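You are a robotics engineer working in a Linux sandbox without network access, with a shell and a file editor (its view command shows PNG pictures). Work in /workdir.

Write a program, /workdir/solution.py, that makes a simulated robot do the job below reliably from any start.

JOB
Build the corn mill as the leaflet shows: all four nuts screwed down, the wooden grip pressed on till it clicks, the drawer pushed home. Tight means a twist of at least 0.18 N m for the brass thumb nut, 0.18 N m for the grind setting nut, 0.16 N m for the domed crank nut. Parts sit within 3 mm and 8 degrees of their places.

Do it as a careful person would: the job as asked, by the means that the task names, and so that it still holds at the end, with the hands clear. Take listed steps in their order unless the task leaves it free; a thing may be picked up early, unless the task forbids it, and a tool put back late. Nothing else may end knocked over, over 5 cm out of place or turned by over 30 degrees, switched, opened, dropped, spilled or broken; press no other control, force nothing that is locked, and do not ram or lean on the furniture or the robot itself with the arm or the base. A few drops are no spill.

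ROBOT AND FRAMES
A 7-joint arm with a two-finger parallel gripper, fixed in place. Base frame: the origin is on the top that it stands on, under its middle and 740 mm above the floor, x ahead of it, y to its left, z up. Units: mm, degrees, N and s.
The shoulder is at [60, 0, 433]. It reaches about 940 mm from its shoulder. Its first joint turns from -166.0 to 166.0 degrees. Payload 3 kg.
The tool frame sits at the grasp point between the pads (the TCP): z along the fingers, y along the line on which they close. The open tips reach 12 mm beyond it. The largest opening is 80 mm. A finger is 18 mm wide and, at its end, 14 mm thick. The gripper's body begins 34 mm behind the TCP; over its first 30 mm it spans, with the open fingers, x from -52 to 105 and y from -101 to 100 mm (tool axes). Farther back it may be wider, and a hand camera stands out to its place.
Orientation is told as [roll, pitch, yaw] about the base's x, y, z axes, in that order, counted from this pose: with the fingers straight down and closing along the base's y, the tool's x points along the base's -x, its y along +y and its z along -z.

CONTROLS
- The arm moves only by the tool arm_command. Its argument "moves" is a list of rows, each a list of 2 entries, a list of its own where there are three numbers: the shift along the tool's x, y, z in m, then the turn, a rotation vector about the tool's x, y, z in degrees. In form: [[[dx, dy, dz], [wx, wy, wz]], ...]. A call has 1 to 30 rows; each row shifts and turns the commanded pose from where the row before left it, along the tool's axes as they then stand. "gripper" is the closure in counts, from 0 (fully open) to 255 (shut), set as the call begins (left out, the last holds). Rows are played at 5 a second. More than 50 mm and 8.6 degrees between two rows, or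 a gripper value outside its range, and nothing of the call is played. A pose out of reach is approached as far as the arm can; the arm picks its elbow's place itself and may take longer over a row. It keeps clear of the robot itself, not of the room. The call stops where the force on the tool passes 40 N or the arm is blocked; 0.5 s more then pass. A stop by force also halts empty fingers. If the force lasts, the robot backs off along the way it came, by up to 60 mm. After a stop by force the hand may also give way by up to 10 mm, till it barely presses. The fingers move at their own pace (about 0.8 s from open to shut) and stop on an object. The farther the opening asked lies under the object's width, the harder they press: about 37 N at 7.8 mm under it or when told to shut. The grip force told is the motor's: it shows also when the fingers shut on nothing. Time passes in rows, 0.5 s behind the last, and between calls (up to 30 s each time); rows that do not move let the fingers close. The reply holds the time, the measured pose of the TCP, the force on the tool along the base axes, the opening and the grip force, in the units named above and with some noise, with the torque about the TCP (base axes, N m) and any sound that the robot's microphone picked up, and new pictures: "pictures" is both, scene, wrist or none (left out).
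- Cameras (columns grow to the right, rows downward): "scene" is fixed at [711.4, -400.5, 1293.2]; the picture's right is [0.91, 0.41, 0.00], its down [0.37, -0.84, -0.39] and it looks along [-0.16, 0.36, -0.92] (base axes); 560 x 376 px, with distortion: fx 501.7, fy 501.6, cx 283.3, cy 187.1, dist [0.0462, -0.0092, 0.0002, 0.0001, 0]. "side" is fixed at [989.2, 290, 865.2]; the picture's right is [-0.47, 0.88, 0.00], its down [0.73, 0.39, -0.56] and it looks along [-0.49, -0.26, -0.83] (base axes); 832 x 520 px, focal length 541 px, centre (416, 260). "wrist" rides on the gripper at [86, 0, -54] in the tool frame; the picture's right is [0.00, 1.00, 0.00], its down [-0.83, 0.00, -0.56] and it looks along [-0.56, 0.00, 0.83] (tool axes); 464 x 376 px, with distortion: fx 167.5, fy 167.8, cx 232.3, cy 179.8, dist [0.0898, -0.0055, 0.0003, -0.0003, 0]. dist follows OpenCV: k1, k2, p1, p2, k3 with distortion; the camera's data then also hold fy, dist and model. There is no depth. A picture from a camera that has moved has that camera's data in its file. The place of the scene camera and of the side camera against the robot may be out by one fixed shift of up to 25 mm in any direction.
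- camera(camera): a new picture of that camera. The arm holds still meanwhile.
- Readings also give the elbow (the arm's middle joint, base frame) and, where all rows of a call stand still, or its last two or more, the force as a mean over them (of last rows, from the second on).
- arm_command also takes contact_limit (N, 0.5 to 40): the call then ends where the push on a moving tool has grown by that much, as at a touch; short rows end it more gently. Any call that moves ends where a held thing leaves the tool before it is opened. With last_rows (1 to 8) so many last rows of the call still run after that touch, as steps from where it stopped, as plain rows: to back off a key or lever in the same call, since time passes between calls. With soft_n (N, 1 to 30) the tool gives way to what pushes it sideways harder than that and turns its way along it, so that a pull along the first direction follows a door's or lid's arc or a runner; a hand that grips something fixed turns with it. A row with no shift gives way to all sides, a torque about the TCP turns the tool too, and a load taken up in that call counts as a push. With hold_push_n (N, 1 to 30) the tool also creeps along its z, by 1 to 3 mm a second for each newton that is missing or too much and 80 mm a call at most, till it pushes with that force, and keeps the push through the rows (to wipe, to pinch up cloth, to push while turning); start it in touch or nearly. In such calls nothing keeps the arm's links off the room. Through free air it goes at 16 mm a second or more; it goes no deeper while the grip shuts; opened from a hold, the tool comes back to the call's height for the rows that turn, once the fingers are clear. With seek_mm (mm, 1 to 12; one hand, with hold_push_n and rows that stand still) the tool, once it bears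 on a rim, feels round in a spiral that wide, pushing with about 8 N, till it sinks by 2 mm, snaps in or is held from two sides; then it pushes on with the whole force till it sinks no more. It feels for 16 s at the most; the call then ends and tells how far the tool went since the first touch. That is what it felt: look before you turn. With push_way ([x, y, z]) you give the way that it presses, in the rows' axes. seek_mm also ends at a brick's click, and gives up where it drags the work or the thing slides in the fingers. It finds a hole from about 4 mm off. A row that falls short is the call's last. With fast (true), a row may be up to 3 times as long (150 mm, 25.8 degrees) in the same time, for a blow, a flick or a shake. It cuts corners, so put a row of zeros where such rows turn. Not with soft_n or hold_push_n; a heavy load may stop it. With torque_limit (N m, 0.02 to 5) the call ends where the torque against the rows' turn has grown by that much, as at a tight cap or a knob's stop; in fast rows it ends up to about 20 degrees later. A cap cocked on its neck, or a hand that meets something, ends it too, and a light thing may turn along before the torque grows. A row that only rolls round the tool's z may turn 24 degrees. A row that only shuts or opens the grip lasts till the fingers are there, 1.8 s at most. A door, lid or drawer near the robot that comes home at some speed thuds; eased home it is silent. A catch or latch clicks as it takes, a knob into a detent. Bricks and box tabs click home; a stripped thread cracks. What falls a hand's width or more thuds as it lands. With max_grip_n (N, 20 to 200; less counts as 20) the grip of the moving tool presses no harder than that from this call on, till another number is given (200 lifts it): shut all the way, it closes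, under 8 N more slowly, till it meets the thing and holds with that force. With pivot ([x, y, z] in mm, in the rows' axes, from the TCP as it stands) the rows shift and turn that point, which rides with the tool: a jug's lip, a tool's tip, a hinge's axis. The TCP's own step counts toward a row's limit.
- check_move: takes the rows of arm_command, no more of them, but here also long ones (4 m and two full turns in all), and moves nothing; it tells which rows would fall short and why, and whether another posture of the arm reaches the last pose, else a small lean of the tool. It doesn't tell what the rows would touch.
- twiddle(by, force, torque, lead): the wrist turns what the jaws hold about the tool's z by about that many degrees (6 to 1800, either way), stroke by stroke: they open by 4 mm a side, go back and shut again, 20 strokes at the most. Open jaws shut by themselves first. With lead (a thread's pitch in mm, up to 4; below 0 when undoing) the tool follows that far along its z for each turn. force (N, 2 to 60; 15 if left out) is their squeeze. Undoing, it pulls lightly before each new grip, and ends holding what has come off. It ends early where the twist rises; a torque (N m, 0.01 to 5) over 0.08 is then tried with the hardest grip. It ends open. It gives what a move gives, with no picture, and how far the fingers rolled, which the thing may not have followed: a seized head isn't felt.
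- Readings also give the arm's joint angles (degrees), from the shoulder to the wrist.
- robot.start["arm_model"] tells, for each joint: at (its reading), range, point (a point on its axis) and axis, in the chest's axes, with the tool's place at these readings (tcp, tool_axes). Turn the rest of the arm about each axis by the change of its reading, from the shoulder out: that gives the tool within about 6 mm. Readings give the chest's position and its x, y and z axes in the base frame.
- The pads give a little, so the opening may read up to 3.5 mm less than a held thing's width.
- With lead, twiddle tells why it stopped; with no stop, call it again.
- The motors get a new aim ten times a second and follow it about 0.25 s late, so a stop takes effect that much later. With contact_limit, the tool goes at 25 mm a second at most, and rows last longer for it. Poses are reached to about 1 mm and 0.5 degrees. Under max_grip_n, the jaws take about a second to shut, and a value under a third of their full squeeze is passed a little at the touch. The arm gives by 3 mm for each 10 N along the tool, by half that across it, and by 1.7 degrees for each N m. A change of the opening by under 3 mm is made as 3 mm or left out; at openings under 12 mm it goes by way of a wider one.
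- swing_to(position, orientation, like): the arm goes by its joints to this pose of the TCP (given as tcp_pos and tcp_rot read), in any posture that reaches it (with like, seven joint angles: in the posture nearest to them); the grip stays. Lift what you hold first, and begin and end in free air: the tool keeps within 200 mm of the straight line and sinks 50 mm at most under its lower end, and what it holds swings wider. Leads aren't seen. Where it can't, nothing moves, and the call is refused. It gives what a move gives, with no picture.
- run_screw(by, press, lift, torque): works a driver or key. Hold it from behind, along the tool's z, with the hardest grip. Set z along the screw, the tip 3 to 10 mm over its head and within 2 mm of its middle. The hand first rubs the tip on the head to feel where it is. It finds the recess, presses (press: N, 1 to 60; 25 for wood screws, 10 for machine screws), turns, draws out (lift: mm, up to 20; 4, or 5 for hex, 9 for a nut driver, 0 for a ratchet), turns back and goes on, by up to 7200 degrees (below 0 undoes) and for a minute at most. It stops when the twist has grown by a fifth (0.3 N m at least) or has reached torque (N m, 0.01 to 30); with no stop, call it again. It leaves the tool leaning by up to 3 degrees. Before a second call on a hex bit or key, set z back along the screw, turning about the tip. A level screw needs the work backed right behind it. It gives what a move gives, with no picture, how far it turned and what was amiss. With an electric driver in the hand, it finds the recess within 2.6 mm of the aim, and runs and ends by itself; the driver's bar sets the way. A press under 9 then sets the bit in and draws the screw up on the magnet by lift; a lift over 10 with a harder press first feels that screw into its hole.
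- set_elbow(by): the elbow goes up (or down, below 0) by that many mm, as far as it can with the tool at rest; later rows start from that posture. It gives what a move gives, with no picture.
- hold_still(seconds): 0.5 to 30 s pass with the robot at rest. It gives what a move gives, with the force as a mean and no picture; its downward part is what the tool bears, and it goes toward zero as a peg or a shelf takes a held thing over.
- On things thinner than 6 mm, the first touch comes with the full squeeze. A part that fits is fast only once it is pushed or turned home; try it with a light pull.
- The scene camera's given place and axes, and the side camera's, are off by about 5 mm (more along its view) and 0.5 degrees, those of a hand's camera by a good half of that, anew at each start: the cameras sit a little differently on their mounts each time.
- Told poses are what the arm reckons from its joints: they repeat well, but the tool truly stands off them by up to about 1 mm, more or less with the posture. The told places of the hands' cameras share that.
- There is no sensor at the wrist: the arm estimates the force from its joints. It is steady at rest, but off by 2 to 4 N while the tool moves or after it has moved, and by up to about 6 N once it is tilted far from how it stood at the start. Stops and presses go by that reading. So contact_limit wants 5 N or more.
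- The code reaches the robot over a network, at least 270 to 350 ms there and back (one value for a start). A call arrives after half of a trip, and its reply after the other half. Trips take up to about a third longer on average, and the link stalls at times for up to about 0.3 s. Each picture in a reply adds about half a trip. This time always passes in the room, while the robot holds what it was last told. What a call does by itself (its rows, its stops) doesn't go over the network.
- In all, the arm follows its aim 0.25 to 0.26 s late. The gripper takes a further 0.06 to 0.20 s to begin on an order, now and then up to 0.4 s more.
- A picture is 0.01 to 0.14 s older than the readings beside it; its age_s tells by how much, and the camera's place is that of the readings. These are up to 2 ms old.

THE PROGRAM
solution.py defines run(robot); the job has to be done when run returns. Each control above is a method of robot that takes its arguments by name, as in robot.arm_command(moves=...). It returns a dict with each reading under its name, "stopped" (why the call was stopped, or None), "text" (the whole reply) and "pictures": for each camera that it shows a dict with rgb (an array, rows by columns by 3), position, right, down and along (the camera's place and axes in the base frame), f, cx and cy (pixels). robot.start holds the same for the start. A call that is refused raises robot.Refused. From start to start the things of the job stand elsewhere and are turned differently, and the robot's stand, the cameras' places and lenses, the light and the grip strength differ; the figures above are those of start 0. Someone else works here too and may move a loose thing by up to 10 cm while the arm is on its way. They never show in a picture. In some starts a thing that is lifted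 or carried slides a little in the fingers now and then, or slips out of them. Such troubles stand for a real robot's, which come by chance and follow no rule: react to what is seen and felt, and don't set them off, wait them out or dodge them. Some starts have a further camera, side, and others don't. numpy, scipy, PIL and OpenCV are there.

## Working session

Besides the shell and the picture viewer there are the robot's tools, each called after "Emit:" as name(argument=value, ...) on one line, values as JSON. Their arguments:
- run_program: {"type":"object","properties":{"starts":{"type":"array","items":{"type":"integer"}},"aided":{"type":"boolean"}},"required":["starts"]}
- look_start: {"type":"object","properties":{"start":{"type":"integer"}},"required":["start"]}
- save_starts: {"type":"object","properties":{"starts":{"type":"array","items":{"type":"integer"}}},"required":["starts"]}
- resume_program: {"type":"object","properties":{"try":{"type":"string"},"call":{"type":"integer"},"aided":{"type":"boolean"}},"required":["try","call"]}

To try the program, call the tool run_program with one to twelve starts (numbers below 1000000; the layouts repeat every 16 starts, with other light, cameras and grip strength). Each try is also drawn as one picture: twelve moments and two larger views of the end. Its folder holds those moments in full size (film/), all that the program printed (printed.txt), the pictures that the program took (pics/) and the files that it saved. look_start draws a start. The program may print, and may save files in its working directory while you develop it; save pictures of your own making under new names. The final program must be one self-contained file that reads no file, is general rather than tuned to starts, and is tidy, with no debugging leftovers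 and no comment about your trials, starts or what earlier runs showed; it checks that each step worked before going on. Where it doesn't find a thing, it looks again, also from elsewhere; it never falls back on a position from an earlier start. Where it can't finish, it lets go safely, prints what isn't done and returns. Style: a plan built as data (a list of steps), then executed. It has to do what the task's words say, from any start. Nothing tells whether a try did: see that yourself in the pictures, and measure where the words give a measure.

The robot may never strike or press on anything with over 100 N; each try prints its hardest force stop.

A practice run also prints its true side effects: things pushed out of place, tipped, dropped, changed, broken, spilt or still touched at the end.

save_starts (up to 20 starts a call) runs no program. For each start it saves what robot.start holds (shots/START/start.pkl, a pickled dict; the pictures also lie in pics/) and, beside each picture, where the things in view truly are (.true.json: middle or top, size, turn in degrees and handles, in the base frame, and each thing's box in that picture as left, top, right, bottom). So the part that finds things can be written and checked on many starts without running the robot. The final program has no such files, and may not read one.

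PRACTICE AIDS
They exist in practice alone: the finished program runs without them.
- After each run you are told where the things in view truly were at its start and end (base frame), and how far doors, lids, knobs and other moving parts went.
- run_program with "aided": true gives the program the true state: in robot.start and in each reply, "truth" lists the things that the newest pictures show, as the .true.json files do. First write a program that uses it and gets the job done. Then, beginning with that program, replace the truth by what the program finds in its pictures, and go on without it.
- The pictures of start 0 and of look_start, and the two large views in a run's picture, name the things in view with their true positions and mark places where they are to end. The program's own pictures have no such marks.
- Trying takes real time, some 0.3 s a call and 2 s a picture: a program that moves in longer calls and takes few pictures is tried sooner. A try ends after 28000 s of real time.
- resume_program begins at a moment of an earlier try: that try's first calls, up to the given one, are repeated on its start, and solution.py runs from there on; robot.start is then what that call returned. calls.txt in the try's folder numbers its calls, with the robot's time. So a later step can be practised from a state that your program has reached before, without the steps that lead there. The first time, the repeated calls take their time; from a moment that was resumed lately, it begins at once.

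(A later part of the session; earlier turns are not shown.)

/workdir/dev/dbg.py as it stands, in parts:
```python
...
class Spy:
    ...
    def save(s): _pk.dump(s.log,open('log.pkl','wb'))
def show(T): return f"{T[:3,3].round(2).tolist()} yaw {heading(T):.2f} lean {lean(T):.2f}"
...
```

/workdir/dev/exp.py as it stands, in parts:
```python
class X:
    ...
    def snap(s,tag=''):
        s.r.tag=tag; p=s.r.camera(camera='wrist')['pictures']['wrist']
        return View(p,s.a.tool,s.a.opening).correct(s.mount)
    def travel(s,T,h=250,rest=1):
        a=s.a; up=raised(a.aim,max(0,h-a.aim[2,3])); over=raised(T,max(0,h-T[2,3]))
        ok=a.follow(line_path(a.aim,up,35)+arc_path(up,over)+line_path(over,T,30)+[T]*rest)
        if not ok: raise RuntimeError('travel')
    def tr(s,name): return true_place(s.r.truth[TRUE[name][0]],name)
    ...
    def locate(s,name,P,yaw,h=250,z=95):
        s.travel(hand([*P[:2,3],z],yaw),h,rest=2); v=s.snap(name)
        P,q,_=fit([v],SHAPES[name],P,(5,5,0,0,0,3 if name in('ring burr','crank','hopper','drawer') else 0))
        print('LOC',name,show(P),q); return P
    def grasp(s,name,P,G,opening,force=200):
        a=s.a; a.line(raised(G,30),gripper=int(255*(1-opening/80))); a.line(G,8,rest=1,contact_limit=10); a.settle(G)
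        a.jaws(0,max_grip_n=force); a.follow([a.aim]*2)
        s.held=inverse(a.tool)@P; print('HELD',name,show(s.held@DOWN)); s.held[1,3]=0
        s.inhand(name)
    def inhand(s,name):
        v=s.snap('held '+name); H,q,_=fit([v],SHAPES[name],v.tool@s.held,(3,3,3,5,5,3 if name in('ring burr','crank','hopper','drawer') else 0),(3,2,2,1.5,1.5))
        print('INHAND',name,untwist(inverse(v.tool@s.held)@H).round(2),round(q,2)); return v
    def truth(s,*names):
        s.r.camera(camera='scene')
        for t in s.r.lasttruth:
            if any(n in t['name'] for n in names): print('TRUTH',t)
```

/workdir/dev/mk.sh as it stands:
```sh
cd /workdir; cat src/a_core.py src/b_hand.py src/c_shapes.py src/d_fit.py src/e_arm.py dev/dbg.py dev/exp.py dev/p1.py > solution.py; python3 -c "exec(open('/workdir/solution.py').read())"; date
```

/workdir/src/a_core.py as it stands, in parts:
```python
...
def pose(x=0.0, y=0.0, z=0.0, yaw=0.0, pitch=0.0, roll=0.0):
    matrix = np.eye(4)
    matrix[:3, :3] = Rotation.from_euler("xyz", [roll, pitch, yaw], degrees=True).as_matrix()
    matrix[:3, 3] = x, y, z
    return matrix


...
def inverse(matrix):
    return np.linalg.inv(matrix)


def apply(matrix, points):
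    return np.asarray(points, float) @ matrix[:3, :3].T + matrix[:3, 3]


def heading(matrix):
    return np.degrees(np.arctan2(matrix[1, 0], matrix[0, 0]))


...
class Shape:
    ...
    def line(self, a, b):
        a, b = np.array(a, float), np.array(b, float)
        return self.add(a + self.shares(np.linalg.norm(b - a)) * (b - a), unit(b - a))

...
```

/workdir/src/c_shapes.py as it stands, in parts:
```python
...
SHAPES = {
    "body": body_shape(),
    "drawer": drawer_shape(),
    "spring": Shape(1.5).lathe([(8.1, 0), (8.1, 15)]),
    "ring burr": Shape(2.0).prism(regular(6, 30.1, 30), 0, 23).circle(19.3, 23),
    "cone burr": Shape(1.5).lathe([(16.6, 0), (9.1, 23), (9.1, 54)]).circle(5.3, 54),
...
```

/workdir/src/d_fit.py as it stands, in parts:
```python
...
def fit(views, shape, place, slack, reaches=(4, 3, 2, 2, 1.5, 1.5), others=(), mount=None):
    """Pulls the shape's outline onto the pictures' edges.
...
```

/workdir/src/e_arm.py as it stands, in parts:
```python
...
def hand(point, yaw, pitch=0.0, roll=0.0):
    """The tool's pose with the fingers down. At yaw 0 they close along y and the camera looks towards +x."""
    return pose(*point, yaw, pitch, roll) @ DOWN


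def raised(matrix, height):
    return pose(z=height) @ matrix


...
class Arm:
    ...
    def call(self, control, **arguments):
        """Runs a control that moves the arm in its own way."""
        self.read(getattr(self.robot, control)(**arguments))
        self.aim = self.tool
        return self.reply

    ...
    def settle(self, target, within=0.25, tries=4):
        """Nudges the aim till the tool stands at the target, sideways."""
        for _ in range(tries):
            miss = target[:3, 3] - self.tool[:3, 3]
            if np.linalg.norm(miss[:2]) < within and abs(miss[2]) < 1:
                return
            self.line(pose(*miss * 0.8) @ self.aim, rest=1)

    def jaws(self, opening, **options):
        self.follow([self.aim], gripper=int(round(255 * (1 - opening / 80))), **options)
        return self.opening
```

```bash
cd /workdir && cat src/c_shapes.py src/d_fit.py src/e_arm.py
```

```text
# ---------------------------------------------------------------- the kit

STUD_X, CRANK_LENGTH = 83.1, 104.5


def body_shape():
    """Origin on the table under the spindle; the drawer's opening faces -y."""
    shape = Shape(3.0)
    shape.prism(rectangle(-98.3, 98.3, -65.9, 65.9), 74.5, 80)
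    shape.prism(rectangle(-99.8, 99.8, -84.8, 75.1), 0, 10.5)
    shape.prism(rectangle(-80.7, 80.7, -62, 62), 10.5, 74.5)
    slot = [(-45.4, -62, 11), (-45.4, -62, 57.6), (45.4, -62, 57.6), (45.4, -62, 11)]
    for a, b in zip(slot, slot[1:]):
        shape.line(a, b)
    shape.spacing = 1.5
    shape.lathe([(39.3, 80), (39.3, 91.5)]).loop(regular(6, 32.0, 30), 91.5)
    for x in (-STUD_X, STUD_X):
        shape.lathe([(12.9, 80), (10, 87), (10, 103.6)], (x, 0)).lathe([(2.5, 103.6), (2.5, 125)], (x, 0), (-1,))
    shape.lathe([(4.9, 82), (4.9, 167)], rims=(-1,)).prism(regular(4, 5.0, 45), 167, 176.5)
    return shape.lathe([(2.9, 176.5), (2.9, 191.5)], rims=(-1,))


def drawer_shape():
    """Origin under the middle of the front panel's inner face; the box runs along +y."""
    shape = Shape(2.5).prism(rectangle(-43.6, 43.6, 0, 116), 0, 43).loop(rectangle(-38.9, 38.9, 0, 110.5), 43)
    return shape.prism(rectangle(-49, 49, -8, 0), 0, 44.5)


def hopper_shape():
    shape = Shape(2.0).lathe([(22, 5.5), (45.8, 28.4), (45.8, 41.8)], rims=(1, 2)).circle(43.4, 41.8)
    for side in (-1, 1):
        shape.prism(rectangle(side * 31, side * 96, -11.9, 11.9), 0, 4.5).circle(3.6, 4.5, (side * STUD_X, 0))
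    return shape


def crank_shape():
    """Origin under the square hole; the arm runs along +x."""
    shape = Shape(1.5).lathe([(12.7, 0), (12.7, 11.5)]).loop(regular(4, 5.1, 45), 11.5)
    shape.prism(rectangle(11, CRANK_LENGTH - 8, -6.9, 6.9), 1.2, 9.6)
    end = (CRANK_LENGTH, 0)
    return shape.lathe([(11, 1), (11, 9.6)], end).lathe([(4, 9.6), (4, 27)], end, (-1,))


SHAPES = {
    "body": body_shape(),
    "drawer": drawer_shape(),
    "spring": Shape(1.5).lathe([(8.1, 0), (8.1, 15)]),
    "ring burr": Shape(2.0).prism(regular(6, 30.1, 30), 0, 23).circle(19.3, 23),
    "cone burr": Shape(1.5).lathe([(16.6, 0), (9.1, 23), (9.1, 54)]).circle(5.3, 54),
    "hopper": hopper_shape(),
    "thumb nut": Shape(1.5).lathe([(12.1, 0), (12.1, 16.2)]).circle(3.1, 16.2),
    "grind nut": Shape(1.5).lathe([(20.2, 0), (20.2, 15.2)]).circle(5, 15.2),
    "crank": crank_shape(),
    "domed nut": Shape(1.5).lathe([(11.9, 0), (11.7, 11)], rims=(0,)).ball(11.4, 11.2),
    "grip": Shape(1.5).lathe([(8.7, 0), (8.5, 8), (13.2, 19)], rims=(0,)).ball(14.2, 24.5),
}


# ---------------------------------------------------------------- fitting outlines to pictures

def fit(views, shape, place, slack, reaches=(4, 3, 2, 2, 1.5, 1.5), others=(), mount=None):
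    """Pulls the shape's outline onto the pictures' edges.

    slack gives, for the shape's three shifts and three turns, how far each may be off (0 holds it).
    With a mount, the hand camera's seat is fitted too. Returns the place, the share of the outline
    that lies on edges, and the mount."""
    slack = np.r_[slack, np.zeros(6) if mount is None else (4, 4, 4, 0.6, 0.6, 0.6)]
    free = np.flatnonzero(slack)
    nudges = [twist(np.eye(6)[index % 6] * 1e-3) for index in free]
    start, moved, support = (place, mount), np.zeros(12), 0.0
    for reach in reaches:
        slopes, offsets, clarity = [], [], []
        for view in views:
            if mount is not None:
                view.correct(mount)
            _, points, pixels, normals = view.outline(shape, place, others)
            if len(points) < 8:
                continue
            seen = inverse(view.camera) @ place
            shifted = [seen @ nudge if index < 6 else inverse(nudge) @ seen for index, nudge in zip(free, nudges)]
            slopes.append(np.array([((view.pixels(apply(matrix, points)) - pixels) * normals).sum(axis=1) * 1e3
                                    for matrix in shifted]).T)
            offset, clear = view.find_edges(pixels, normals, reach)
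            offsets.append(offset)
            clarity.append(clear)
        if not slopes:
            return place, 0.0, mount
        slopes, offsets, clarity = np.vstack(slopes), np.hstack(offsets), np.hstack(clarity)
        step, stiffness = np.zeros(len(free)), 1.0 / slack[free] ** 2
        for _ in range(5):
            weight = clarity / (1 + ((offsets - slopes @ step) / (0.35 * reach)) ** 2) ** 2
            step = np.linalg.solve(slopes.T @ (slopes * weight[:, None]) + np.diag(stiffness),
                                   slopes.T @ (weight * offsets) - stiffness * moved[free])
        moved[free] += step
        place = start[0] @ twist(moved[:6])
        mount = None if mount is None else start[1] @ twist(moved[6:])
        support = float(np.mean(clarity * (np.abs(offsets - slopes @ step) < 0.8)))
    return place, support, mount


# ---------------------------------------------------------------- the arm

SHOULDER = np.array([60.0, 0.0])


def hand(point, yaw, pitch=0.0, roll=0.0):
    """The tool's pose with the fingers down. At yaw 0 they close along y and the camera looks towards +x."""
    return pose(*point, yaw, pitch, roll) @ DOWN


def raised(matrix, height):
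    return pose(z=height) @ matrix


def bearing(point):
    return np.degrees(np.arctan2(point[1] - SHOULDER[1], point[0] - SHOULDER[0]))


def to_polar(tool):
    """Distance and bearing from the shoulder, height, the wrist's turn, and the tilt as a rotation vector."""
    azimuth = bearing(tool[:3, 3])
    turn = Rotation.from_matrix((pose(yaw=-azimuth) @ tool @ DOWN)[:3, :3])
    _, _, z, w = turn.as_quat()
    spin = wrap(np.degrees(2 * np.arctan2(z, w)) - 45) + 45
    tilt = (turn * Rotation.from_euler("z", -spin, degrees=True)).as_rotvec(degrees=True)
    return np.array([np.linalg.norm(tool[:2, 3] - SHOULDER), azimuth, tool[2, 3], spin, tilt[0], tilt[1]])


def from_polar(polar):
    distance, azimuth, height, spin, tilt_x, tilt_y = polar
    return pose(*SHOULDER, 0, azimuth) @ twist([distance, 0, height, tilt_x, tilt_y, 0]) @ pose(yaw=spin) @ DOWN


def line_path(start, end, step=30.0, turn=7.0):
    """Poses along the straight line, one for each row."""
    rotation = untwist(inverse(start) @ end)[3:]
    shift = end[:3, 3] - start[:3, 3]
    count = int(np.ceil(max(np.linalg.norm(shift) / step, np.linalg.norm(rotation) / turn, 1e-6)))
    return [pose(*shift * share) @ start @ twist(np.r_[0, 0, 0, rotation * share])
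            for share in np.arange(1, count + 1) / count]


def arc_path(start, end, step=42.0, turn=7.5):
    """Poses on a way round the robot's foot, with the wrist turning the way that its joint allows."""
    a, b = to_polar(start), to_polar(end)
    change = b - a
    length = np.linalg.norm([change[0], np.radians(change[1]) * max(a[0], b[0]), change[2]])
    angle = np.linalg.norm([change[1] + change[3], *change[4:]]) + 0.3 * abs(change[1])
    count = int(np.ceil(max(length / step, angle / turn, 1e-6)))
    return [from_polar(a + change * share) for share in np.arange(1, count + 1) / count]


def rows_of(start, path):
    steps = [untwist(inverse(a) @ b) for a, b in zip([start, *path], path)]
    return [[(step[:3] / 1000).tolist(), step[3:].tolist()] for step in steps]


class Arm:
    """Keeps track of the commanded pose (aim) and the measured one (tool)."""

    def __init__(self, robot):
        self.robot = robot
        self.read(robot.start)
        self.aim = self.tool

    def read(self, reply):
        self.reply = reply
        roll, pitch, yaw = reply["tcp_rot"]
        self.tool = hand(reply["tcp_pos"], yaw, pitch, roll)
        self.opening = reply["gripper_width"]
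        self.force = np.array(reply["wrist_force"], float)

    def call(self, control, **arguments):
        """Runs a control that moves the arm in its own way."""
        self.read(getattr(self.robot, control)(**arguments))
        self.aim = self.tool
        return self.reply

    def follow(self, path, **options):
        """Plays the poses as rows; tells whether the arm got through them."""
        for first in range(0, len(path), 30):
            piece = path[first:first + 30]
            self.read(self.robot.arm_command(moves=rows_of(self.aim, piece), **options))
            self.aim = piece[-1]
            if self.reply["stopped"] or "out of reach" in self.reply["text"]:
                self.aim = self.tool
                return False
        if "hold_push_n" in options or "soft_n" in options:
            self.aim = self.tool
        return True

    def line(self, end, step=30.0, turn=7.0, rest=0, **options):
        return self.follow(line_path(self.aim, end, step, turn) + [end] * rest, **options)

    def settle(self, target, within=0.25, tries=4):
        """Nudges the aim till the tool stands at the target, sideways."""
        for _ in range(tries):
            miss = target[:3, 3] - self.tool[:3, 3]
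            if np.linalg.norm(miss[:2]) < within and abs(miss[2]) < 1:
                return
            self.line(pose(*miss * 0.8) @ self.aim, rest=1)

    def jaws(self, opening, **options):
        self.follow([self.aim], gripper=int(round(255 * (1 - opening / 80))), **options)
        return self.opening
```

```bash
cd /workdir && cat dev/dbg.py dev/exp.py dev/p1.py dev/util.py dev/tagm.py dev/mont.py
```

```text
# ---- dev only
import pickle as _pk
class Spy:
    def __init__(s,robot):
        s.r=robot; s.start=robot.start; s.Refused=robot.Refused; s.log=[]; s.n=0; s.tag=''; s.truth={}; s.last=robot.start; s.note(robot.start)
    def note(s,rep):
        s.lasttruth=rep.get('truth') or getattr(s,'lasttruth',[])
        for t in rep.get('truth') or []: s.truth[t['name']]=t
    def __getattr__(s,name):
        def f(**k):
            rep=getattr(s.r,name)(**k); s.n+=1; s.note(rep)
            opts={a:b for a,b in k.items() if a!='moves'}
            if 'tcp_pos' in rep:
                s.last=rep
                print(f"#{s.n} {name[:3]}{len(k.get('moves',[]))} {opts or ''} t{rep['time_s']:.0f} p{rep['tcp_pos']} r{rep['tcp_rot']} F{rep['wrist_force']} M{rep['moment']} w{rep['gripper_width']} g{rep['grasp_force']} j7 {rep['joint angles'][6]:.0f}".replace(', ',','))
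            else: print(f"#{s.n} {name} {opts or ''}")
            known=('time_s','tcp_pos','tcp_rot','wrist_force','moment','gripper_width','grasp_force','joint','elbow','chest','stops so','taken','mean force')
            for l in rep['text'].split('\n'):
                if not l.startswith(known): print('     >',l[:260])
            s.log.append((s.tag,rep)); return rep
        return f
    def save(s): _pk.dump(s.log,open('log.pkl','wb'))
def show(T): return f"{T[:3,3].round(2).tolist()} yaw {heading(T):.2f} lean {lean(T):.2f}"
TRUE={'body':('corn mill body',(0,5),0),'drawer':('meal drawer',(0,-44.5),8),'spring':('burr spring',(0,0),8),'ring burr':('ring burr',(0,0),8),'cone burr':('cone burr',(0,0),8),'hopper':('mill hopper',(0,0),14),'thumb nut':('brass thumb nut',(0,0),8),'grind nut':('grind setting nut',(0,0),8),'crank':('mill crank',(-51.3,0),18),'domed nut':('domed crank nut',(0,0),8),'grip':('wooden crank grip',(0,0),8)}
def true_place(t,name):
    n,off,z=TRUE[name]; return pose(*t['centre'][:2],t['foot_top_z'][0],t['yaw'])@pose(*off)
class X:
    def __init__(s,robot,mount=None,body=None):
        s.r=Spy(robot); s.a=Arm(s.r); s.mount=np.eye(4) if mount is None else twist(np.array(mount)); s.body=None if body is None else pose(body[0],body[1],0,body[2])
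    def snap(s,tag=''):
        s.r.tag=tag; p=s.r.camera(camera='wrist')['pictures']['wrist']
        return View(p,s.a.tool,s.a.opening).correct(s.mount)
    def travel(s,T,h=250,rest=1):
        a=s.a; up=raised(a.aim,max(0,h-a.aim[2,3])); over=raised(T,max(0,h-T[2,3]))
        ok=a.follow(line_path(a.aim,up,35)+arc_path(up,over)+line_path(over,T,30)+[T]*rest)
        if not ok: raise RuntimeError('travel')
    def tr(s,name): return true_place(s.r.truth[TRUE[name][0]],name)
    def calibrate(s):
        B=s.tr('body'); V=[]; az=bearing(B[:3,3])
        for k in (-100,-10,80,170):
            s.travel(hand(B[:3,3]+[0,0,225],az+k),h=225 if V else 300,rest=2); V.append(s.snap('cal'))
        s.body,q,s.mount=fit(V,SHAPES['body'],B,(5,5,0,0,0,3),(8,8,6,6,4,4,3,2,2,1.5,1.5),mount=np.eye(4))
        print('CAL',untwist(s.mount).round(3).tolist(),[*s.body[:2,3].round(2).tolist(),round(heading(s.body),2)],q)
    def locate(s,name,P,yaw,h=250,z=95):
        s.travel(hand([*P[:2,3],z],yaw),h,rest=2); v=s.snap(name)
        P,q,_=fit([v],SHAPES[name],P,(5,5,0,0,0,3 if name in('ring burr','crank','hopper','drawer') else 0))
        print('LOC',name,show(P),q); return P
    def grasp(s,name,P,G,opening,force=200):
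        a=s.a; a.line(raised(G,30),gripper=int(255*(1-opening/80))); a.line(G,8,rest=1,contact_limit=10); a.settle(G)
        a.jaws(0,max_grip_n=force); a.follow([a.aim]*2)
        s.held=inverse(a.tool)@P; print('HELD',name,show(s.held@DOWN)); s.held[1,3]=0
        s.inhand(name)
    def inhand(s,name):
        v=s.snap('held '+name); H,q,_=fit([v],SHAPES[name],v.tool@s.held,(3,3,3,5,5,3 if name in('ring burr','crank','hopper','drawer') else 0),(3,2,2,1.5,1.5))
        print('INHAND',name,untwist(inverse(v.tool@s.held)@H).round(2),round(q,2)); return v
    def truth(s,*names):
        s.r.camera(camera='scene')
        for t in s.r.lasttruth:
            if any(n in t['name'] for n in names): print('TRUTH',t)
def run(robot):
    x=X(robot); a=x.a
    try:
        x.calibrate(); B=x.body; by=heading(B)+180
        # hull of the hand by touch on the table in front of the mill
        spot=apply(B,[0,-170,0])
        x.travel(hand(spot+[0,0,60],by),250); a.jaws(0)
        for pitch in (0,45,55,-20,-30):
            a.line(hand(spot+[0,0,60],by,pitch),rest=1); a.line(raised(a.aim,-25 if pitch>-25 else -10),5)
            a.line(raised(a.aim,-40),1.4,contact_limit=5); print('TOUCH',pitch,a.tool[2,3]); a.line(raised(a.aim,45))
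        a.line(hand(spot+[0,0,80],by)); a.jaws(80)
        for name,gz,op,zrel in (('spring',14,40,161),('ring burr',26,75,161),('cone burr',54,45,161)):
            P=x.tr(name); yaw=heading(P)+180+(-90 if name=='ring burr' else 0)
            P=x.locate(name,P,yaw,z=95 if name!='cone burr' else 130); yaw=heading(P)+180+(-90 if name=='ring burr' else 0)
            x.grasp(name,P,hand(P[:3,3]+[0,0,gz],yaw),op,force=20 if name=='spring' else 200)
            rel=heading(P)-heading(B)
            T=B@pose(z=197)@inverse(x.held); x.travel(T,T[2,3]+15,rest=2); a.settle(T); x.inhand(name)
            a.line(raised(a.aim,-15),1.5,contact_limit=6)
            a.line(raised(a.aim,zrel-a.aim[2,3]),3,contact_limit=6,rest=2); x.snap('low')
            a.jaws(min(80,a.opening+14)); a.line(raised(a.aim,225-a.aim[2,3]),rest=1,gripper=0); x.snap('after'); x.truth(name.split()[0])
    finally: x.r.save()
import cv2,numpy as np,json,pickle
def load(path):
    d=json.load(open(path[:-4]+'.json')); d['rgb']=cv2.imread(path)[...,::-1].copy()
    for k in ('position','right','down','along'): d[k]=np.array(d[k],float)
    return d
def proj(pic,P):
    Q=(P-pic['position'])@np.array([pic['right'],pic['down'],pic['along']]).T
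    x,y=Q[...,0]/Q[...,2],Q[...,1]/Q[...,2]
    k1,k2,p1,p2,k3=pic.get('dist',[0]*5); r2=x*x+y*y; g=1+r2*(k1+r2*(k2+r2*k3))
    return np.stack([pic['f']*(x*g+2*p1*x*y+p2*(r2+2*x*x))+pic['cx'],pic.get('fy',pic['f'])*(y*g+p1*(r2+2*y*y)+2*p2*x*y)+pic['cy']],-1)
def frame(x,y,yaw,z=0):
    c,s=np.cos(np.radians(yaw)),np.sin(np.radians(yaw)); T=np.eye(4); T[:2,:2]=[[c,-s],[s,c]]; T[:3,3]=x,y,z; return T
def rect(pic,T,ax,val,ur,vr,sc=4,gamma=.6,grid=10,pj=None):
    """plane ax=val in frame T; u,v the remaining axes; v up"""
    u=np.arange(ur[0],ur[1],1/sc); v=np.arange(vr[1],vr[0],-1/sc); U,V=np.meshgrid(u,v)
    c=[U,V]; c.insert(ax,U*0+val); P=np.stack(c,-1)@T[:3,:3].T+T[:3,3]
    uv=(proj(pic,P) if pj is None else pj(P.reshape(-1,3)).reshape(*U.shape,2)).astype(np.float32)
    im=cv2.remap(pic['rgb'][...,::-1],uv[...,0],uv[...,1],cv2.INTER_CUBIC)
    im=(255*(im/255.)**gamma).astype(np.uint8).copy()
    for a in range(int(np.ceil(ur[0]/grid))*grid,int(ur[1]),grid):
        X=int(round((a-ur[0])*sc)); cv2.putText(im,str(a),(X-10,12),0,.35,(0,255,255),1)
        for b in range(int(np.ceil(vr[0]/grid))*grid,int(vr[1])+1,grid):
            Y=int(round((vr[1]-b)*sc)); cv2.circle(im,(X,Y),1,(255,255,0),-1)
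    for b in range(int(np.ceil(vr[0]/grid))*grid,int(vr[1]),grid):
        cv2.putText(im,str(b),(1,int(round((vr[1]-b)*sc))+4),0,.35,(0,255,255),1)
    return im
def stack(ims,ax=1):
    n=max(i.shape[1-ax] for i in ims)
    ims=[np.pad(i,((0,n-i.shape[0]),(0,4),(0,0)) if ax else ((0,4),(0,n-i.shape[1]),(0,0))) for i in ims]
    return np.concatenate(ims,ax)
exec(open('/workdir/src/a_core.py').read()); exec(open('/workdir/src/b_hand.py').read())
def toolpose(rep): 
    r,p,y=rep['tcp_rot']; return pose(*rep['tcp_pos'],y,p,r)@DOWN
def logviews(run,tags=None,upto=999):
    L=pickle.load(open(f'/workdir/runs/{run}/log.pkl','rb')); out=[]; last=None
    for i,e in enumerate(L[:upto]):
        t,r=e[:2]
        if 'tcp_pos' in r: last=r
        if r.get('pictures') and 'wrist' in r['pictures'] and (tags is None or t in tags):
            v=View(r['pictures']['wrist'],toolpose(last),last['gripper_width']); v.i=i; v.tag=t; out.append(v)
    return out
def overlay(v,items,box=None,sc=4,gamma=.7,pad=12):
    pts=[v.outline(s,T,*o)[2] if len(s.points) else np.zeros((0,2)) for s,T,*o in items]; al=np.vstack(pts)
    if box is None:
        if not len(al): return np.zeros((20,20,3),np.uint8)
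        box=[max(0,int(al[:,0].min())-pad),max(0,int(al[:,1].min())-pad),int(al[:,0].max())+pad,int(al[:,1].max())+pad]
    x0,y0,x1,y1=box
    c=cv2.resize(v.rgb[y0:y1,x0:x1,::-1],None,fx=sc,fy=sc,interpolation=cv2.INTER_CUBIC)
    c=(255*(c/255.)**gamma).astype(np.uint8).copy()
    for p in al: cv2.circle(c,(int((p[0]-x0+.5)*sc*16-8),int((p[1]-y0+.5)*sc*16-8)),14,(255,0,255),-1,cv2.LINE_AA,4)
    return c
def bundle(views,build,params,free,T,mount,reaches,fitT=(0,1,2,5),fitM=range(6),intool=False,verbose=True):
    """joint fit of dims, place, mount. T in world (or tool)"""
    params=dict(params); fitT=list(fitT); fitM=list(fitM)
    for reach in reaches:
        sh=build(params); shs=[build({**params,k:params[k]+1e-3}) for k in free]
        J=[];r=[];W=[]
        for v in views:
            v.correct(mount); Tw=v.tool@T if intool else T
            idx,pts,pix,nrm=v.outline(sh,Tw)
            if not len(idx): continue
            off,w=v.find_edges(pix,nrm,reach); eye=apply(inverse(Tw),v.camera[:3,3]); cols=[]
            M=inverse(v.camera)@Tw
            for s in shs:
                e=s.edges(eye)[0]
                cols.append(((v.pixels(apply(M,e[idx]))-pix)*nrm).sum(1)/1e-3 if len(e)==len(sh.edges(eye)[0]) else 0*off)
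            for k in fitT: cols.append(((v.pixels(apply(M@twist(np.eye(6)[k]*1e-3),pts))-pix)*nrm).sum(1)/1e-3)
            for k in fitM: cols.append(((v.pixels(apply(twist(-np.eye(6)[k]*1e-3)@M,pts))-pix)*nrm).sum(1)/1e-3)
            J.append(np.array(cols).T); r.append(off); W.append(w)
        J,r,W=np.vstack(J),np.hstack(r),np.hstack(W); d=np.zeros(J.shape[1])
        for it in range(5):
            w=W/(1+((r-J@d)/(0.25*reach))**2)**2
            H=J.T@(J*w[:,None])+np.eye(len(d))*0.3; d=np.linalg.solve(H,J.T@(w*r))
        for k,x in zip(free,d): params[k]+=x
        a=np.zeros(6); a[fitT]=d[len(free):len(free)+len(fitT)]; T=T@twist(a)
        a=np.zeros(6); a[fitM]=d[len(free)+len(fitT):]; mount=mount@twist(a)
    sd=np.sqrt(np.diag(np.linalg.inv(H)))*0.4
    if verbose:
        print('n',len(r),'rms',np.sqrt((w*r*r).sum()/w.sum()).round(3),'inl',((abs(r)<.7)*W).mean().round(2),'T',T[:3,3].round(2),round(heading(T),2),'lean',lean(T).round(2),'mount',untwist(mount).round(2))
        print(' '.join(f'{k}={params[k]:.2f}({s:.2f})' for k,s in zip(free,sd)))
    for v in views: v.correct(mount)
    return params,T,mount
import sys; sys.path.insert(0,'/workdir/dev')
from util import *
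# tagm.py run cols scale x0,y0,x1,y1 tagprefix...
run,cols,sc,box=sys.argv[1],int(sys.argv[2]),float(sys.argv[3]),list(map(int,sys.argv[4].split(',')))
V=[v for v in logviews(run) if any(v.tag.startswith(t) or str(v.i+1)==t for t in sys.argv[5:])]
ims=[]
for v in V:
    c=cv2.resize(v.rgb[box[1]:box[3],box[0]:box[2],::-1][::-1,::-1],None,fx=sc,fy=sc,interpolation=cv2.INTER_CUBIC); c=(255*(c/255.)**.75).astype(np.uint8).copy()
    cv2.putText(c,f'{v.i+1} {v.tag}',(4,14),0,.5,(255,255,0),1); ims.append(c)
cv2.imwrite('/workdir/dev/t.png',stack([stack(ims[i:i+cols]) for i in range(0,len(ims),cols)],0))
import sys,cv2,numpy as np
# usage: mont.py out cols scale rot crop(x0,y0,x1,y1|-) files...
out,cols,sc,rot,crop=sys.argv[1:6]; cols=int(cols); sc=float(sc)
ims=[]
for f in sys.argv[6:]:
    im=cv2.imread(f)
    if crop!='-':
        x0,y0,x1,y1=map(int,crop.split(',')); im=im[y0:y1,x0:x1]
    if rot=='1': im=im[::-1,::-1]
    im=cv2.resize(im,None,fx=sc,fy=sc,interpolation=cv2.INTER_CUBIC)
    if ims: im=cv2.resize(im,ims[0].shape[1::-1])
    cv2.putText(im,f.split('/')[-1][:-4],(5,18),0,0.55,(255,255,0),2)
    ims.append(im)
while len(ims)%cols: ims.append(ims[0]*0)
cv2.imwrite(out,np.vstack([np.hstack(ims[r:r+cols]) for r in range(0,len(ims),cols)]))
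```

View /workdir/start0/pics/000_side.png

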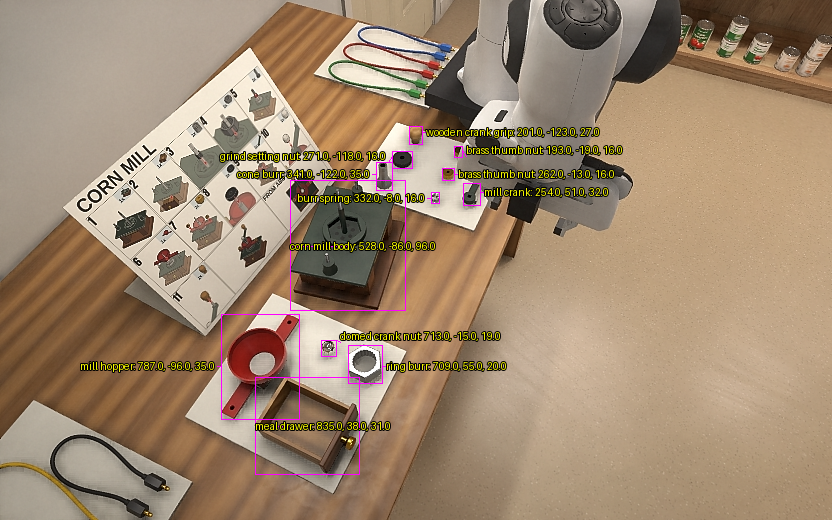

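View /workdir/start0/pics/000_scene.png

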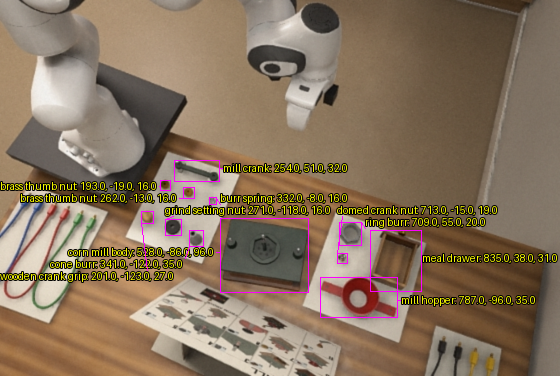

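```bash
cd /workdir && ls runs runs/006_start4 && cat runs/006_start4/printed.txt | cut -c1-220 | tail -60; cat shots/4/pics/000_scene.true.json | head -c 4000
```

```text
runs:
002_start1
003_start5
004_start5
005_start0
006_start4

runs/006_start4:
calls.txt
film
film.png
log.pkl
pics
printed.txt
solution.py
#48 camera {'camera': 'wrist'}
#49 arm1 {'gripper': 156} t105 p[576.0,-127.4,161.1] r[0.6,-0.1,5.3] F[-0.8,-0.6,0.5] M[0.12,-0.08,-0.16] w30.9 g0.0 j7 -33
#50 arm4 {'gripper': 0} t106 p[575.2,-127.6,225.1] r[0.6,-0.1,5.4] F[-1.3,-0.4,-0.8] M[0.04,-0.06,-0.18] w79.9 g0.1 j7 -28
#51 camera {'camera': 'wrist'}
#52 camera {'camera': 'scene'}
TRUTH {'name': 'burr spring', 'centre': [576.0, -127.0, 88.0], 'size': [18.0, 18.0, 16.0], 'yaw': -170.0, 'tilt': 0, 'foot_top_z': [80.0, 96.0]}
#53 arm23  t113 p[772.0,-9.5,95.9] r[0.1,0.3,-93.0] F[-0.6,0.0,-0.5] M[0.05,-0.06,-0.05] w79.9 g0.1 j7 76
#54 camera {'camera': 'wrist'}
LOC ring burr [772.01, -8.85, 8.0] yaw 176.30 lean 0.00 0.507770836353302
#55 arm2 {'gripper': 15} t115 p[771.5,-8.8,64.6] r[0.1,0.3,-93.5] F[-0.2,-0.2,-0.5] M[0.05,-0.02,-0.1] w75.1 g0.1 j7 76
#56 arm5 {'contact_limit': 10} t117 p[771.9,-8.7,34.7] r[0.1,0.3,-93.5] F[-1.1,-0.3,0.3] M[0.02,-0.04,-0.12] w75.1 g0.0 j7 76
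#57 arm1 {'gripper': 255,'max_grip_n': 200} t119 p[772.1,-8.5,34.8] r[0.1,0.3,-93.7] F[-0.8,-0.4,1.0] M[0.08,0.0,-0.15] w51.7 g31.1 j7 77
#58 arm2  t120 p[772.1,-8.5,34.9] r[0.1,0.3,-93.7] F[-0.1,-0.5,0.6] M[0.09,-0.07,-0.17] w51.7 g30.9 j7 77
HELD ring burr [-0.5, -0.11, 26.9] yaw 90.00 lean 0.32
#59 camera {'camera': 'wrist'}
INHAND ring burr [ 0.31 -0.04  0.25  1.08  0.16  0.15] 0.34
#60 arm15  t124 p[575.1,-126.7,223.8] r[0.4,0.6,-85.1] F[-1.2,-0.4,-0.7] M[-0.04,-0.06,-0.1] w51.7 g30.4 j7 55
#61 arm2  t126 p[575.2,-126.7,223.8] r[0.4,0.6,-85.1] F[-1.4,-0.4,-0.8] M[-0.03,-0.08,-0.1] w51.7 g31.1 j7 55
#62 arm2  t127 p[576.3,-126.4,224.2] r[0.4,0.6,-85.1] F[-0.9,-0.5,-0.8] M[0.01,-0.03,-0.17] w51.7 g30.9 j7 55
#63 arm2  t128 p[575.4,-127.7,223.6] r[0.4,0.6,-85.1] F[-0.4,-0.3,-0.4] M[0.0,-0.01,-0.16] w51.7 g31.3 j7 55
#64 arm2  t129 p[576.3,-126.3,224.0] r[0.4,0.6,-85.1] F[-0.4,-0.5,-0.9] M[0.04,-0.06,-0.11] w51.7 g30.7 j7 55
#65 camera {'camera': 'wrist'}
INHAND ring burr [0.7  0.41 0.14 0.88 0.27 0.33] 0.46
#66 arm10 {'contact_limit': 6} t132 p[576.0,-126.0,209.1] r[0.4,0.6,-85.1] F[-0.1,-0.1,-1.4] M[-0.02,-0.11,0.03] w51.7 g31.1 j7 54
#67 arm19 {'contact_limit': 6} t137 p[575.7,-125.7,161.9] r[0.4,0.6,-85.1] F[-1.0,-2.3,-2.0] M[0.21,-0.13,0.05] w51.7 g30.9 j7 49
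#68 camera {'camera': 'wrist'}
#69 arm1 {'gripper': 46} t139 p[576.0,-125.9,161.9] r[0.4,0.6,-84.6] F[-1.4,-2.6,-0.1] M[0.25,-0.15,0.06] w65.6 g0.0 j7 49
#70 arm4 {'gripper': 0} t140 p[575.5,-125.7,225.4] r[0.1,0.5,-84.7] F[0.1,-0.9,0.3] M[0.1,-0.03,-0.14] w79.6 g0.1 j7 56
#71 camera {'camera': 'wrist'}
#72 camera {'camera': 'scene'}
TRUTH {'name': 'burr spring', 'centre': [576.0, -127.0, 88.0], 'size': [18.0, 18.0, 16.0], 'yaw': -170.0, 'tilt': 0, 'foot_top_z': [80.0, 96.0]}
TRUTH {'name': 'ring burr', 'centre': [576.0, -127.0, 92.0], 'size': [52.0, 60.0, 24.0], 'yaw': -174.0, 'tilt': 0, 'foot_top_z': [80.0, 104.0]}
#73 arm19  t146 p[385.7,-149.6,129.3] r[0.3,0.0,-2.0] F[1.0,-0.2,0.5] M[0.04,0.09,-0.09] w79.6 g0.1 j7 -58
#74 camera {'camera': 'wrist'}
LOC cone burr [384.77, -149.88, 8.0] yaw 178.00 lean 0.00 0.6627218127250671
#75 arm2 {'gripper': 111} t148 p[384.6,-149.0,92.1] r[0.2,-0.1,-2.0] F[0.2,-0.6,1.8] M[-0.01,0.04,-0.12] w44.5 g0.1 j7 -69
#76 arm5 {'contact_limit': 10} t150 p[384.4,-149.1,62.1] r[0.3,0.0,-2.0] F[-1.0,-0.7,-0.1] M[0.14,-0.07,-0.04] w44.5 g0.1 j7 -77
#77 arm2  t151 p[385.4,-149.8,62.1] r[0.3,0.0,-1.9] F[-1.0,-0.7,-0.2] M[0.11,-0.03,-0.01] w44.5 g0.0 j7 -76
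#78 arm2  t153 p[384.1,-150.0,62.1] r[0.2,0.0,-2.0] F[-0.4,-0.7,-0.4] M[0.1,-0.02,-0.06] w44.5 g0.1 j7 -77
#79 arm2  t154 p[384.9,-149.7,61.8] r[0.3,0.0,-1.9] F[-0.5,-0.7,0.0] M[0.06,-0.03,-0.08] w44.5 g0.0 j7 -76
#80 arm1 {'gripper': 255,'max_grip_n': 200} t156 p[384.9,-149.8,61.8] r[0.3,-0.1,-2.0] F[-0.6,-0.8,0.1] M[0.07,-0.03,-0.04] w17.0 g30.8 j7 -76
#81 arm2  t157 p[384.9,-149.8,61.8] r[0.3,-0.1,-2.0] F[-0.4,-0.9,-0.1] M[0.06,-0.05,-0.04] w17.0 g31.4 j7 -76
HELD cone burr [0.22, -0.36, 53.8] yaw -180.00 lean 0.32
#82 camera {'camera': 'wrist'}
INHAND cone burr [-0.26  1.43 -0.34  0.55 -0.5  -0.  ] 0.55
#83 arm14  t161 p[575.5,-127.2,250.6] r[0.3,-0.3,5.1] F[-1.1,-0.2,-1.3] M[-0.01,-0.26,-0.04] w17.0 g31.4 j7 -33
#84 arm2  t162 p[575.4,-127.2,250.7] r[0.3,-0.3,5.1] F[-1.3,-0.1,-1.4] M[-0.02,-0.28,-0.04] w17.0 g30.9 j7 -33
#85 arm2  t164 p[576.4,-127.7,250.6] r[0.3,-0.3,5.1] F[-0.7,-0.9,-1.6] M[0.08,-0.1,-0.05] w17.0 g31.2 j7 -33
#86 arm2  t165 p[576.3,-127.8,251.3] r[0.3,-0.3,5.1] F[-1.0,-0.9,-1.6] M[0.09,-0.16,-0.05] w17.0 g31.2 j7 -33
#87 arm2  t166 p[575.1,-126.6,250.8] r[0.3,-0.3,5.1] F[-0.8,-1.2,-1.0] M[0.15,-0.09,-0.11] w17.0 g31.2 j7 -33
#88 camera {'camera': 'wrist'}
INHAND cone burr [-0.48  0.98 -0.5   0.2  -0.5   0.  ] 0.58
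#89 arm10 {'contact_limit': 6} t169 p[575.7,-127.6,236.3] r[0.3,-0.3,5.1] F[-0.3,-0.1,-0.2] M[0.03,-0.09,-0.01] w17.0 g30.4 j7 -34
#90 arm27 {'contact_limit': 6} t176 p[575.5,-126.8,161.0] r[0.3,-0.3,5.1] F[-0.5,-1.2,1.3] M[0.09,-0.09,-0.12] w17.0 g30.9 j7 -42
#91 camera {'camera': 'wrist'}
#92 arm1 {'gripper': 156} t177 p[575.5,-126.5,160.9] r[0.3,-0.3,5.1] F[-0.6,-0.9,2.4] M[0.07,-0.07,-0.1] w30.9 g0.1 j7 -42
#93 arm4 {'gripper': 0} t179 p[575.4,-126.7,225.1] r[0.3,0.1,5.2] F[-0.5,-0.8,-0.5] M[0.13,0.04,-0.09] w79.9 g0.1 j7 -36
#94 camera {'camera': 'wrist'}
#95 camera {'camera': 'scene'}
TRUTH {'name': 'cone burr', 'centre': [576.0, -127.0, 123.0], 'size': [35.0, 33.0, 54.0], 'yaw': -175.0, 'tilt': 0, 'foot_top_z': [96.0, 150.0]}
{"time_s": 0.0, "things": [{"name": "corn mill body", "centre": [575.0, -122.0, 96.0], "size": [200.0, 160.0, 192.0], "yaw": -175.0, "tilt": 0, "foot_top_z": [0.0, 193.0], "box": [248, 103, 334, 174]}, {"name": "meal drawer", "centre": [895.0, -40.0, 31.0], "size": [100.0, 144.0, 46.0], "yaw": 177.0, "tilt": 0, "foot_top_z": [8.0, 54.0], "box": [128, 125, 183, 187]}, {"name": "burr spring", "centre": [389.0, -35.0, 16.0], "size": [18.0, 18.0, 16.0], "yaw": 178.0, "tilt": 0, "foot_top_z": [8.0, 24.0], "box": [358, 178, 366, 186]}, {"name": "ring burr", "centre": [772.0, -10.0, 20.0], "size": [52.0, 60.0, 24.0], "yaw": 177.0, "tilt": 0, "foot_top_z": [8.0, 32.0], "box": [194, 163, 219, 189]}, {"name": "cone burr", "centre": [386.0, -150.0, 35.0], "size": [35.0, 33.0, 54.0], "yaw": 178.0, "tilt": 0, "foot_top_z": [8.0, 62.0], "box": [358, 128, 374, 146]}, {"name": "mill hopper", "centre": [833.0, -169.0, 35.0], "size": [192.0, 92.0, 42.0], "yaw": 177.0, "tilt": 0, "foot_top_z": [14.0, 56.0], "box": [153, 90, 229, 127]}, {"name": "mill crank", "centre":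 [318.0, 32.0, 32.0], "size": [129.0, 26.0, 28.0], "yaw": 178.0, "tilt": 0, "foot_top_z": [18.0, 46.0], "box": [364, 202, 419, 218]}, {"name": "brass thumb nut", "centre": [319.0, -33.0, 16.0], "size": [26.0, 26.0, 16.0], "yaw": 178.0, "tilt": 0, "foot_top_z": [8.0, 24.0], "box": [386, 179, 397, 190]}, {"name": "brass thumb nut", "centre": [249.0, -31.0, 16.0], "size": [26.0, 26.0, 16.0], "yaw": 178.0, "tilt": 0, "foot_top_z": [8.0, 24.0], "box": [414, 183, 426, 194]}, {"name": "grind setting nut", "centre": [316.0, -138.0, 16.0], "size": [42.0, 42.0, 15.0], "yaw": 178.0, "tilt": 0, "foot_top_z": [8.0, 23.0], "box": [385, 136, 403, 153]}, {"name": "domed crank nut", "centre": [768.0, -80.0, 19.0], "size": [24.0, 24.0, 22.0], "yaw": 177.0, "tilt": 0, "foot_top_z": [8.0, 31.0], "box": [207, 145, 217, 155]}, {"name": "wooden crank grip", "centre": [246.0, -136.0, 27.0], "size": [28.0, 28.0, 38.0], "yaw": 178.0, "tilt": 0, "foot_top_z": [8.0, 47.0], "box": [417, 140, 431, 153]}, {"name": "mill crank board", "centre": [318.0, -68.0, 9.0], "size": [220.0, 270.0, 18.0], "yaw": 178.0, "tilt": 0, "foot_top_z": [0.0, 18.0], "box": [342, 117, 438, 232]}, {"name": "corn mill leaflet", "centre": [615.0, -380.0, 133.0], "size": [420.0, 193.0, 265.0], "yaw": -179.0, "tilt": 0, "foot_top_z": [0.0, 265.0], "box": [192, -3, 353, 88]}]}
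```

```bash
cd /workdir && ls runs/002_start1 runs/002_start1/pics runs/003_start5/pics | head -80; python3 - <<'E'
import cv2
im=cv2.imread('start0/pics/000_side.png')
import numpy as np
im=cv2.imread('shots/0/pics/000_side.png')
src=np.float32([[64,208],[249,48],[338,178],[207,335]])
dst=np.float32([[0,0],[1260,0],[1260,900],[0,900]])
cv2.imwrite('dev/t.png',cv2.warpPerspective(im,cv2.getPerspectiveTransform(src,dst),(1260,900),flags=cv2.INTER_CUBIC))
E
```

```text
runs/002_start1:
pics

runs/002_start1/pics:
000_scene.json
000_scene.png
000_side.json
000_side.png
000_wrist.json
000_wrist.png

runs/003_start5/pics:
000_scene.json
000_scene.png
000_side.json
000_side.png
000_wrist.json
000_wrist.png
004_wrist.json
004_wrist.png
006_wrist.json
006_wrist.png
008_wrist.json
008_wrist.png
011_wrist.json
011_wrist.png
013_wrist.json
013_wrist.png
015_wrist.json
015_wrist.png
018_wrist.json
018_wrist.png
020_wrist.json
020_wrist.png
022_wrist.json
022_wrist.png
025_wrist.json
025_wrist.png
027_wrist.json
027_wrist.png
029_wrist.json
029_wrist.png
032_wrist.json
032_wrist.png
037_wrist.json
037_wrist.png
040_wrist.json
040_wrist.png
046_wrist.json
046_wrist.png
051_wrist.json
051_wrist.png
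056_wrist.json
056_wrist.png
061_wrist.json
061_wrist.png
066_wrist.json
066_wrist.png
071_wrist.json
071_wrist.png
076_wrist.json
076_wrist.png
081_wrist.json
081_wrist.png
088_wrist.json
088_wrist.png
093_wrist.json
093_wrist.png
098_wrist.json
098_wrist.png
103_wrist.json
103_wrist.png
```

View /workdir/dev/t.png

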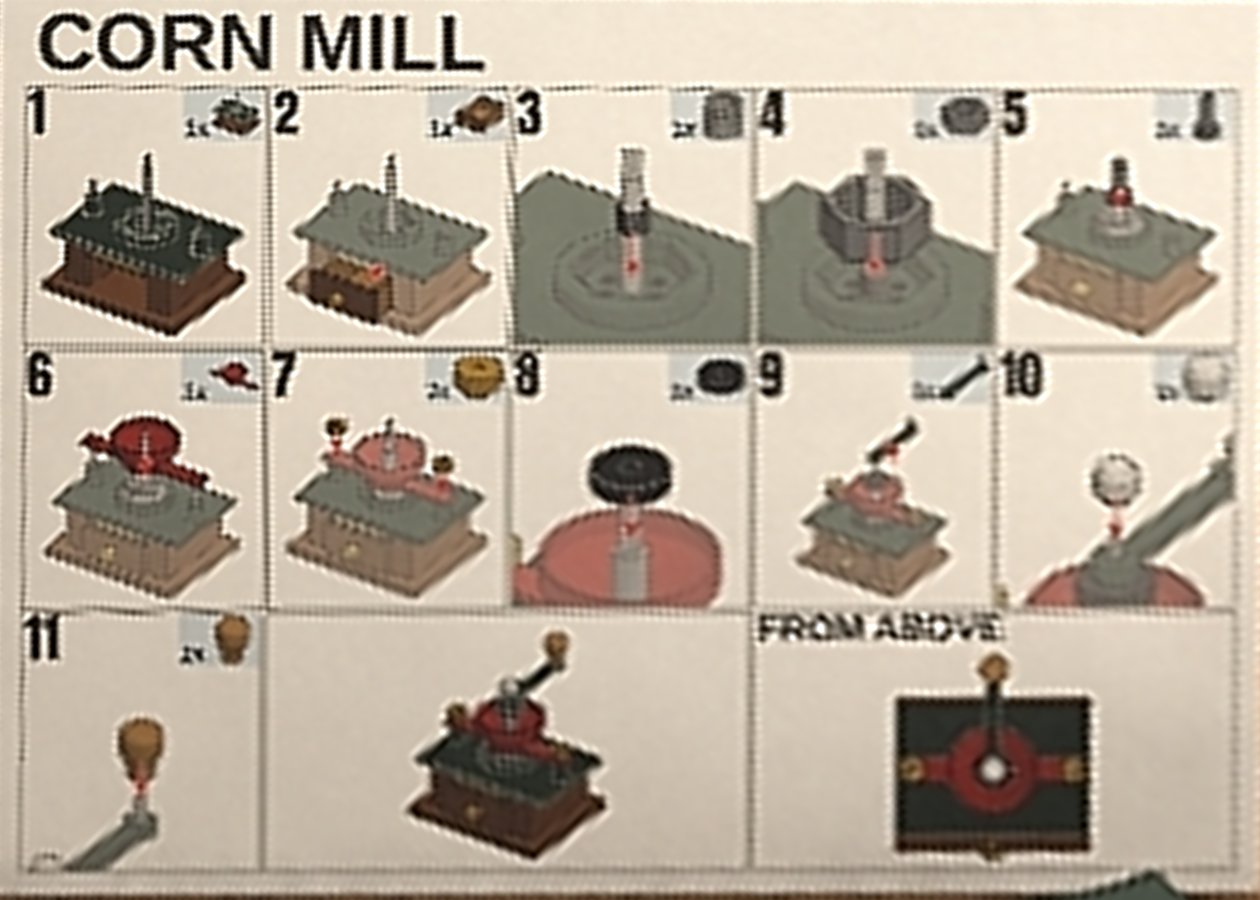

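```bash
cd /workdir && cat > dev/p1.py <<'E'
def run(robot):
    x=X(robot,[-3.148,-2.001,-1.387,-0.238,0.216,0.244],[575.73,-127.12,-174.82]); a=x.a
    try:
        B=x.body; by=heading(B)+180; x.truth('zzz')
        name='hopper'
        P=x.tr(name); yaw=heading(P)+180
        x.travel(hand(apply(P,[68,0,100]),yaw),260,rest=2); v=x.snap(name)
        P,q,_=fit([v],SHAPES[name],P,(5,5,1,0,0,3)); print('LOC',show(P),q); yaw=heading(P)+180
        x.grasp(name,P,hand(apply(P,[66,0,8]),yaw),45)
        a.line(raised(a.aim,30),6,rest=2); x.inhand(name); x.truth('hopper')
        T=B@pose(z=200)@inverse(x.held); x.travel(T,T[2,3]+15,rest=2); x.inhand(name)
        T=B@pose(z=130)@inverse(x.held); a.line(T,10,contact_limit=8,rest=2); a.settle(T); x.inhand(name); x.truth('hopper')
        a.line(raised(a.aim,-30),1.4,contact_limit=6); x.snap('low'); x.truth('hopper')
        a.jaws(40); a.line(raised(a.aim,100),rest=1,gripper=0); x.snap('after'); x.truth('hopper')
        name='thumb nut'
        ts=[t for t in x.r.lasttruth if 'thumb' in t['name']]
        P=pose(319,-33,8,178); yaw=0
        P=x.locate(name,P,yaw)
        x.grasp(name,P,hand(P[:3,3]+[0,0,17],yaw),45)
        for by in (60,120,360,-360):
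            a.call('twiddle',by=by); x.truth('thumb')
    finally: x.r.save()
E
sh dev/mk.sh
```

```text
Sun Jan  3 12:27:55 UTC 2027
```

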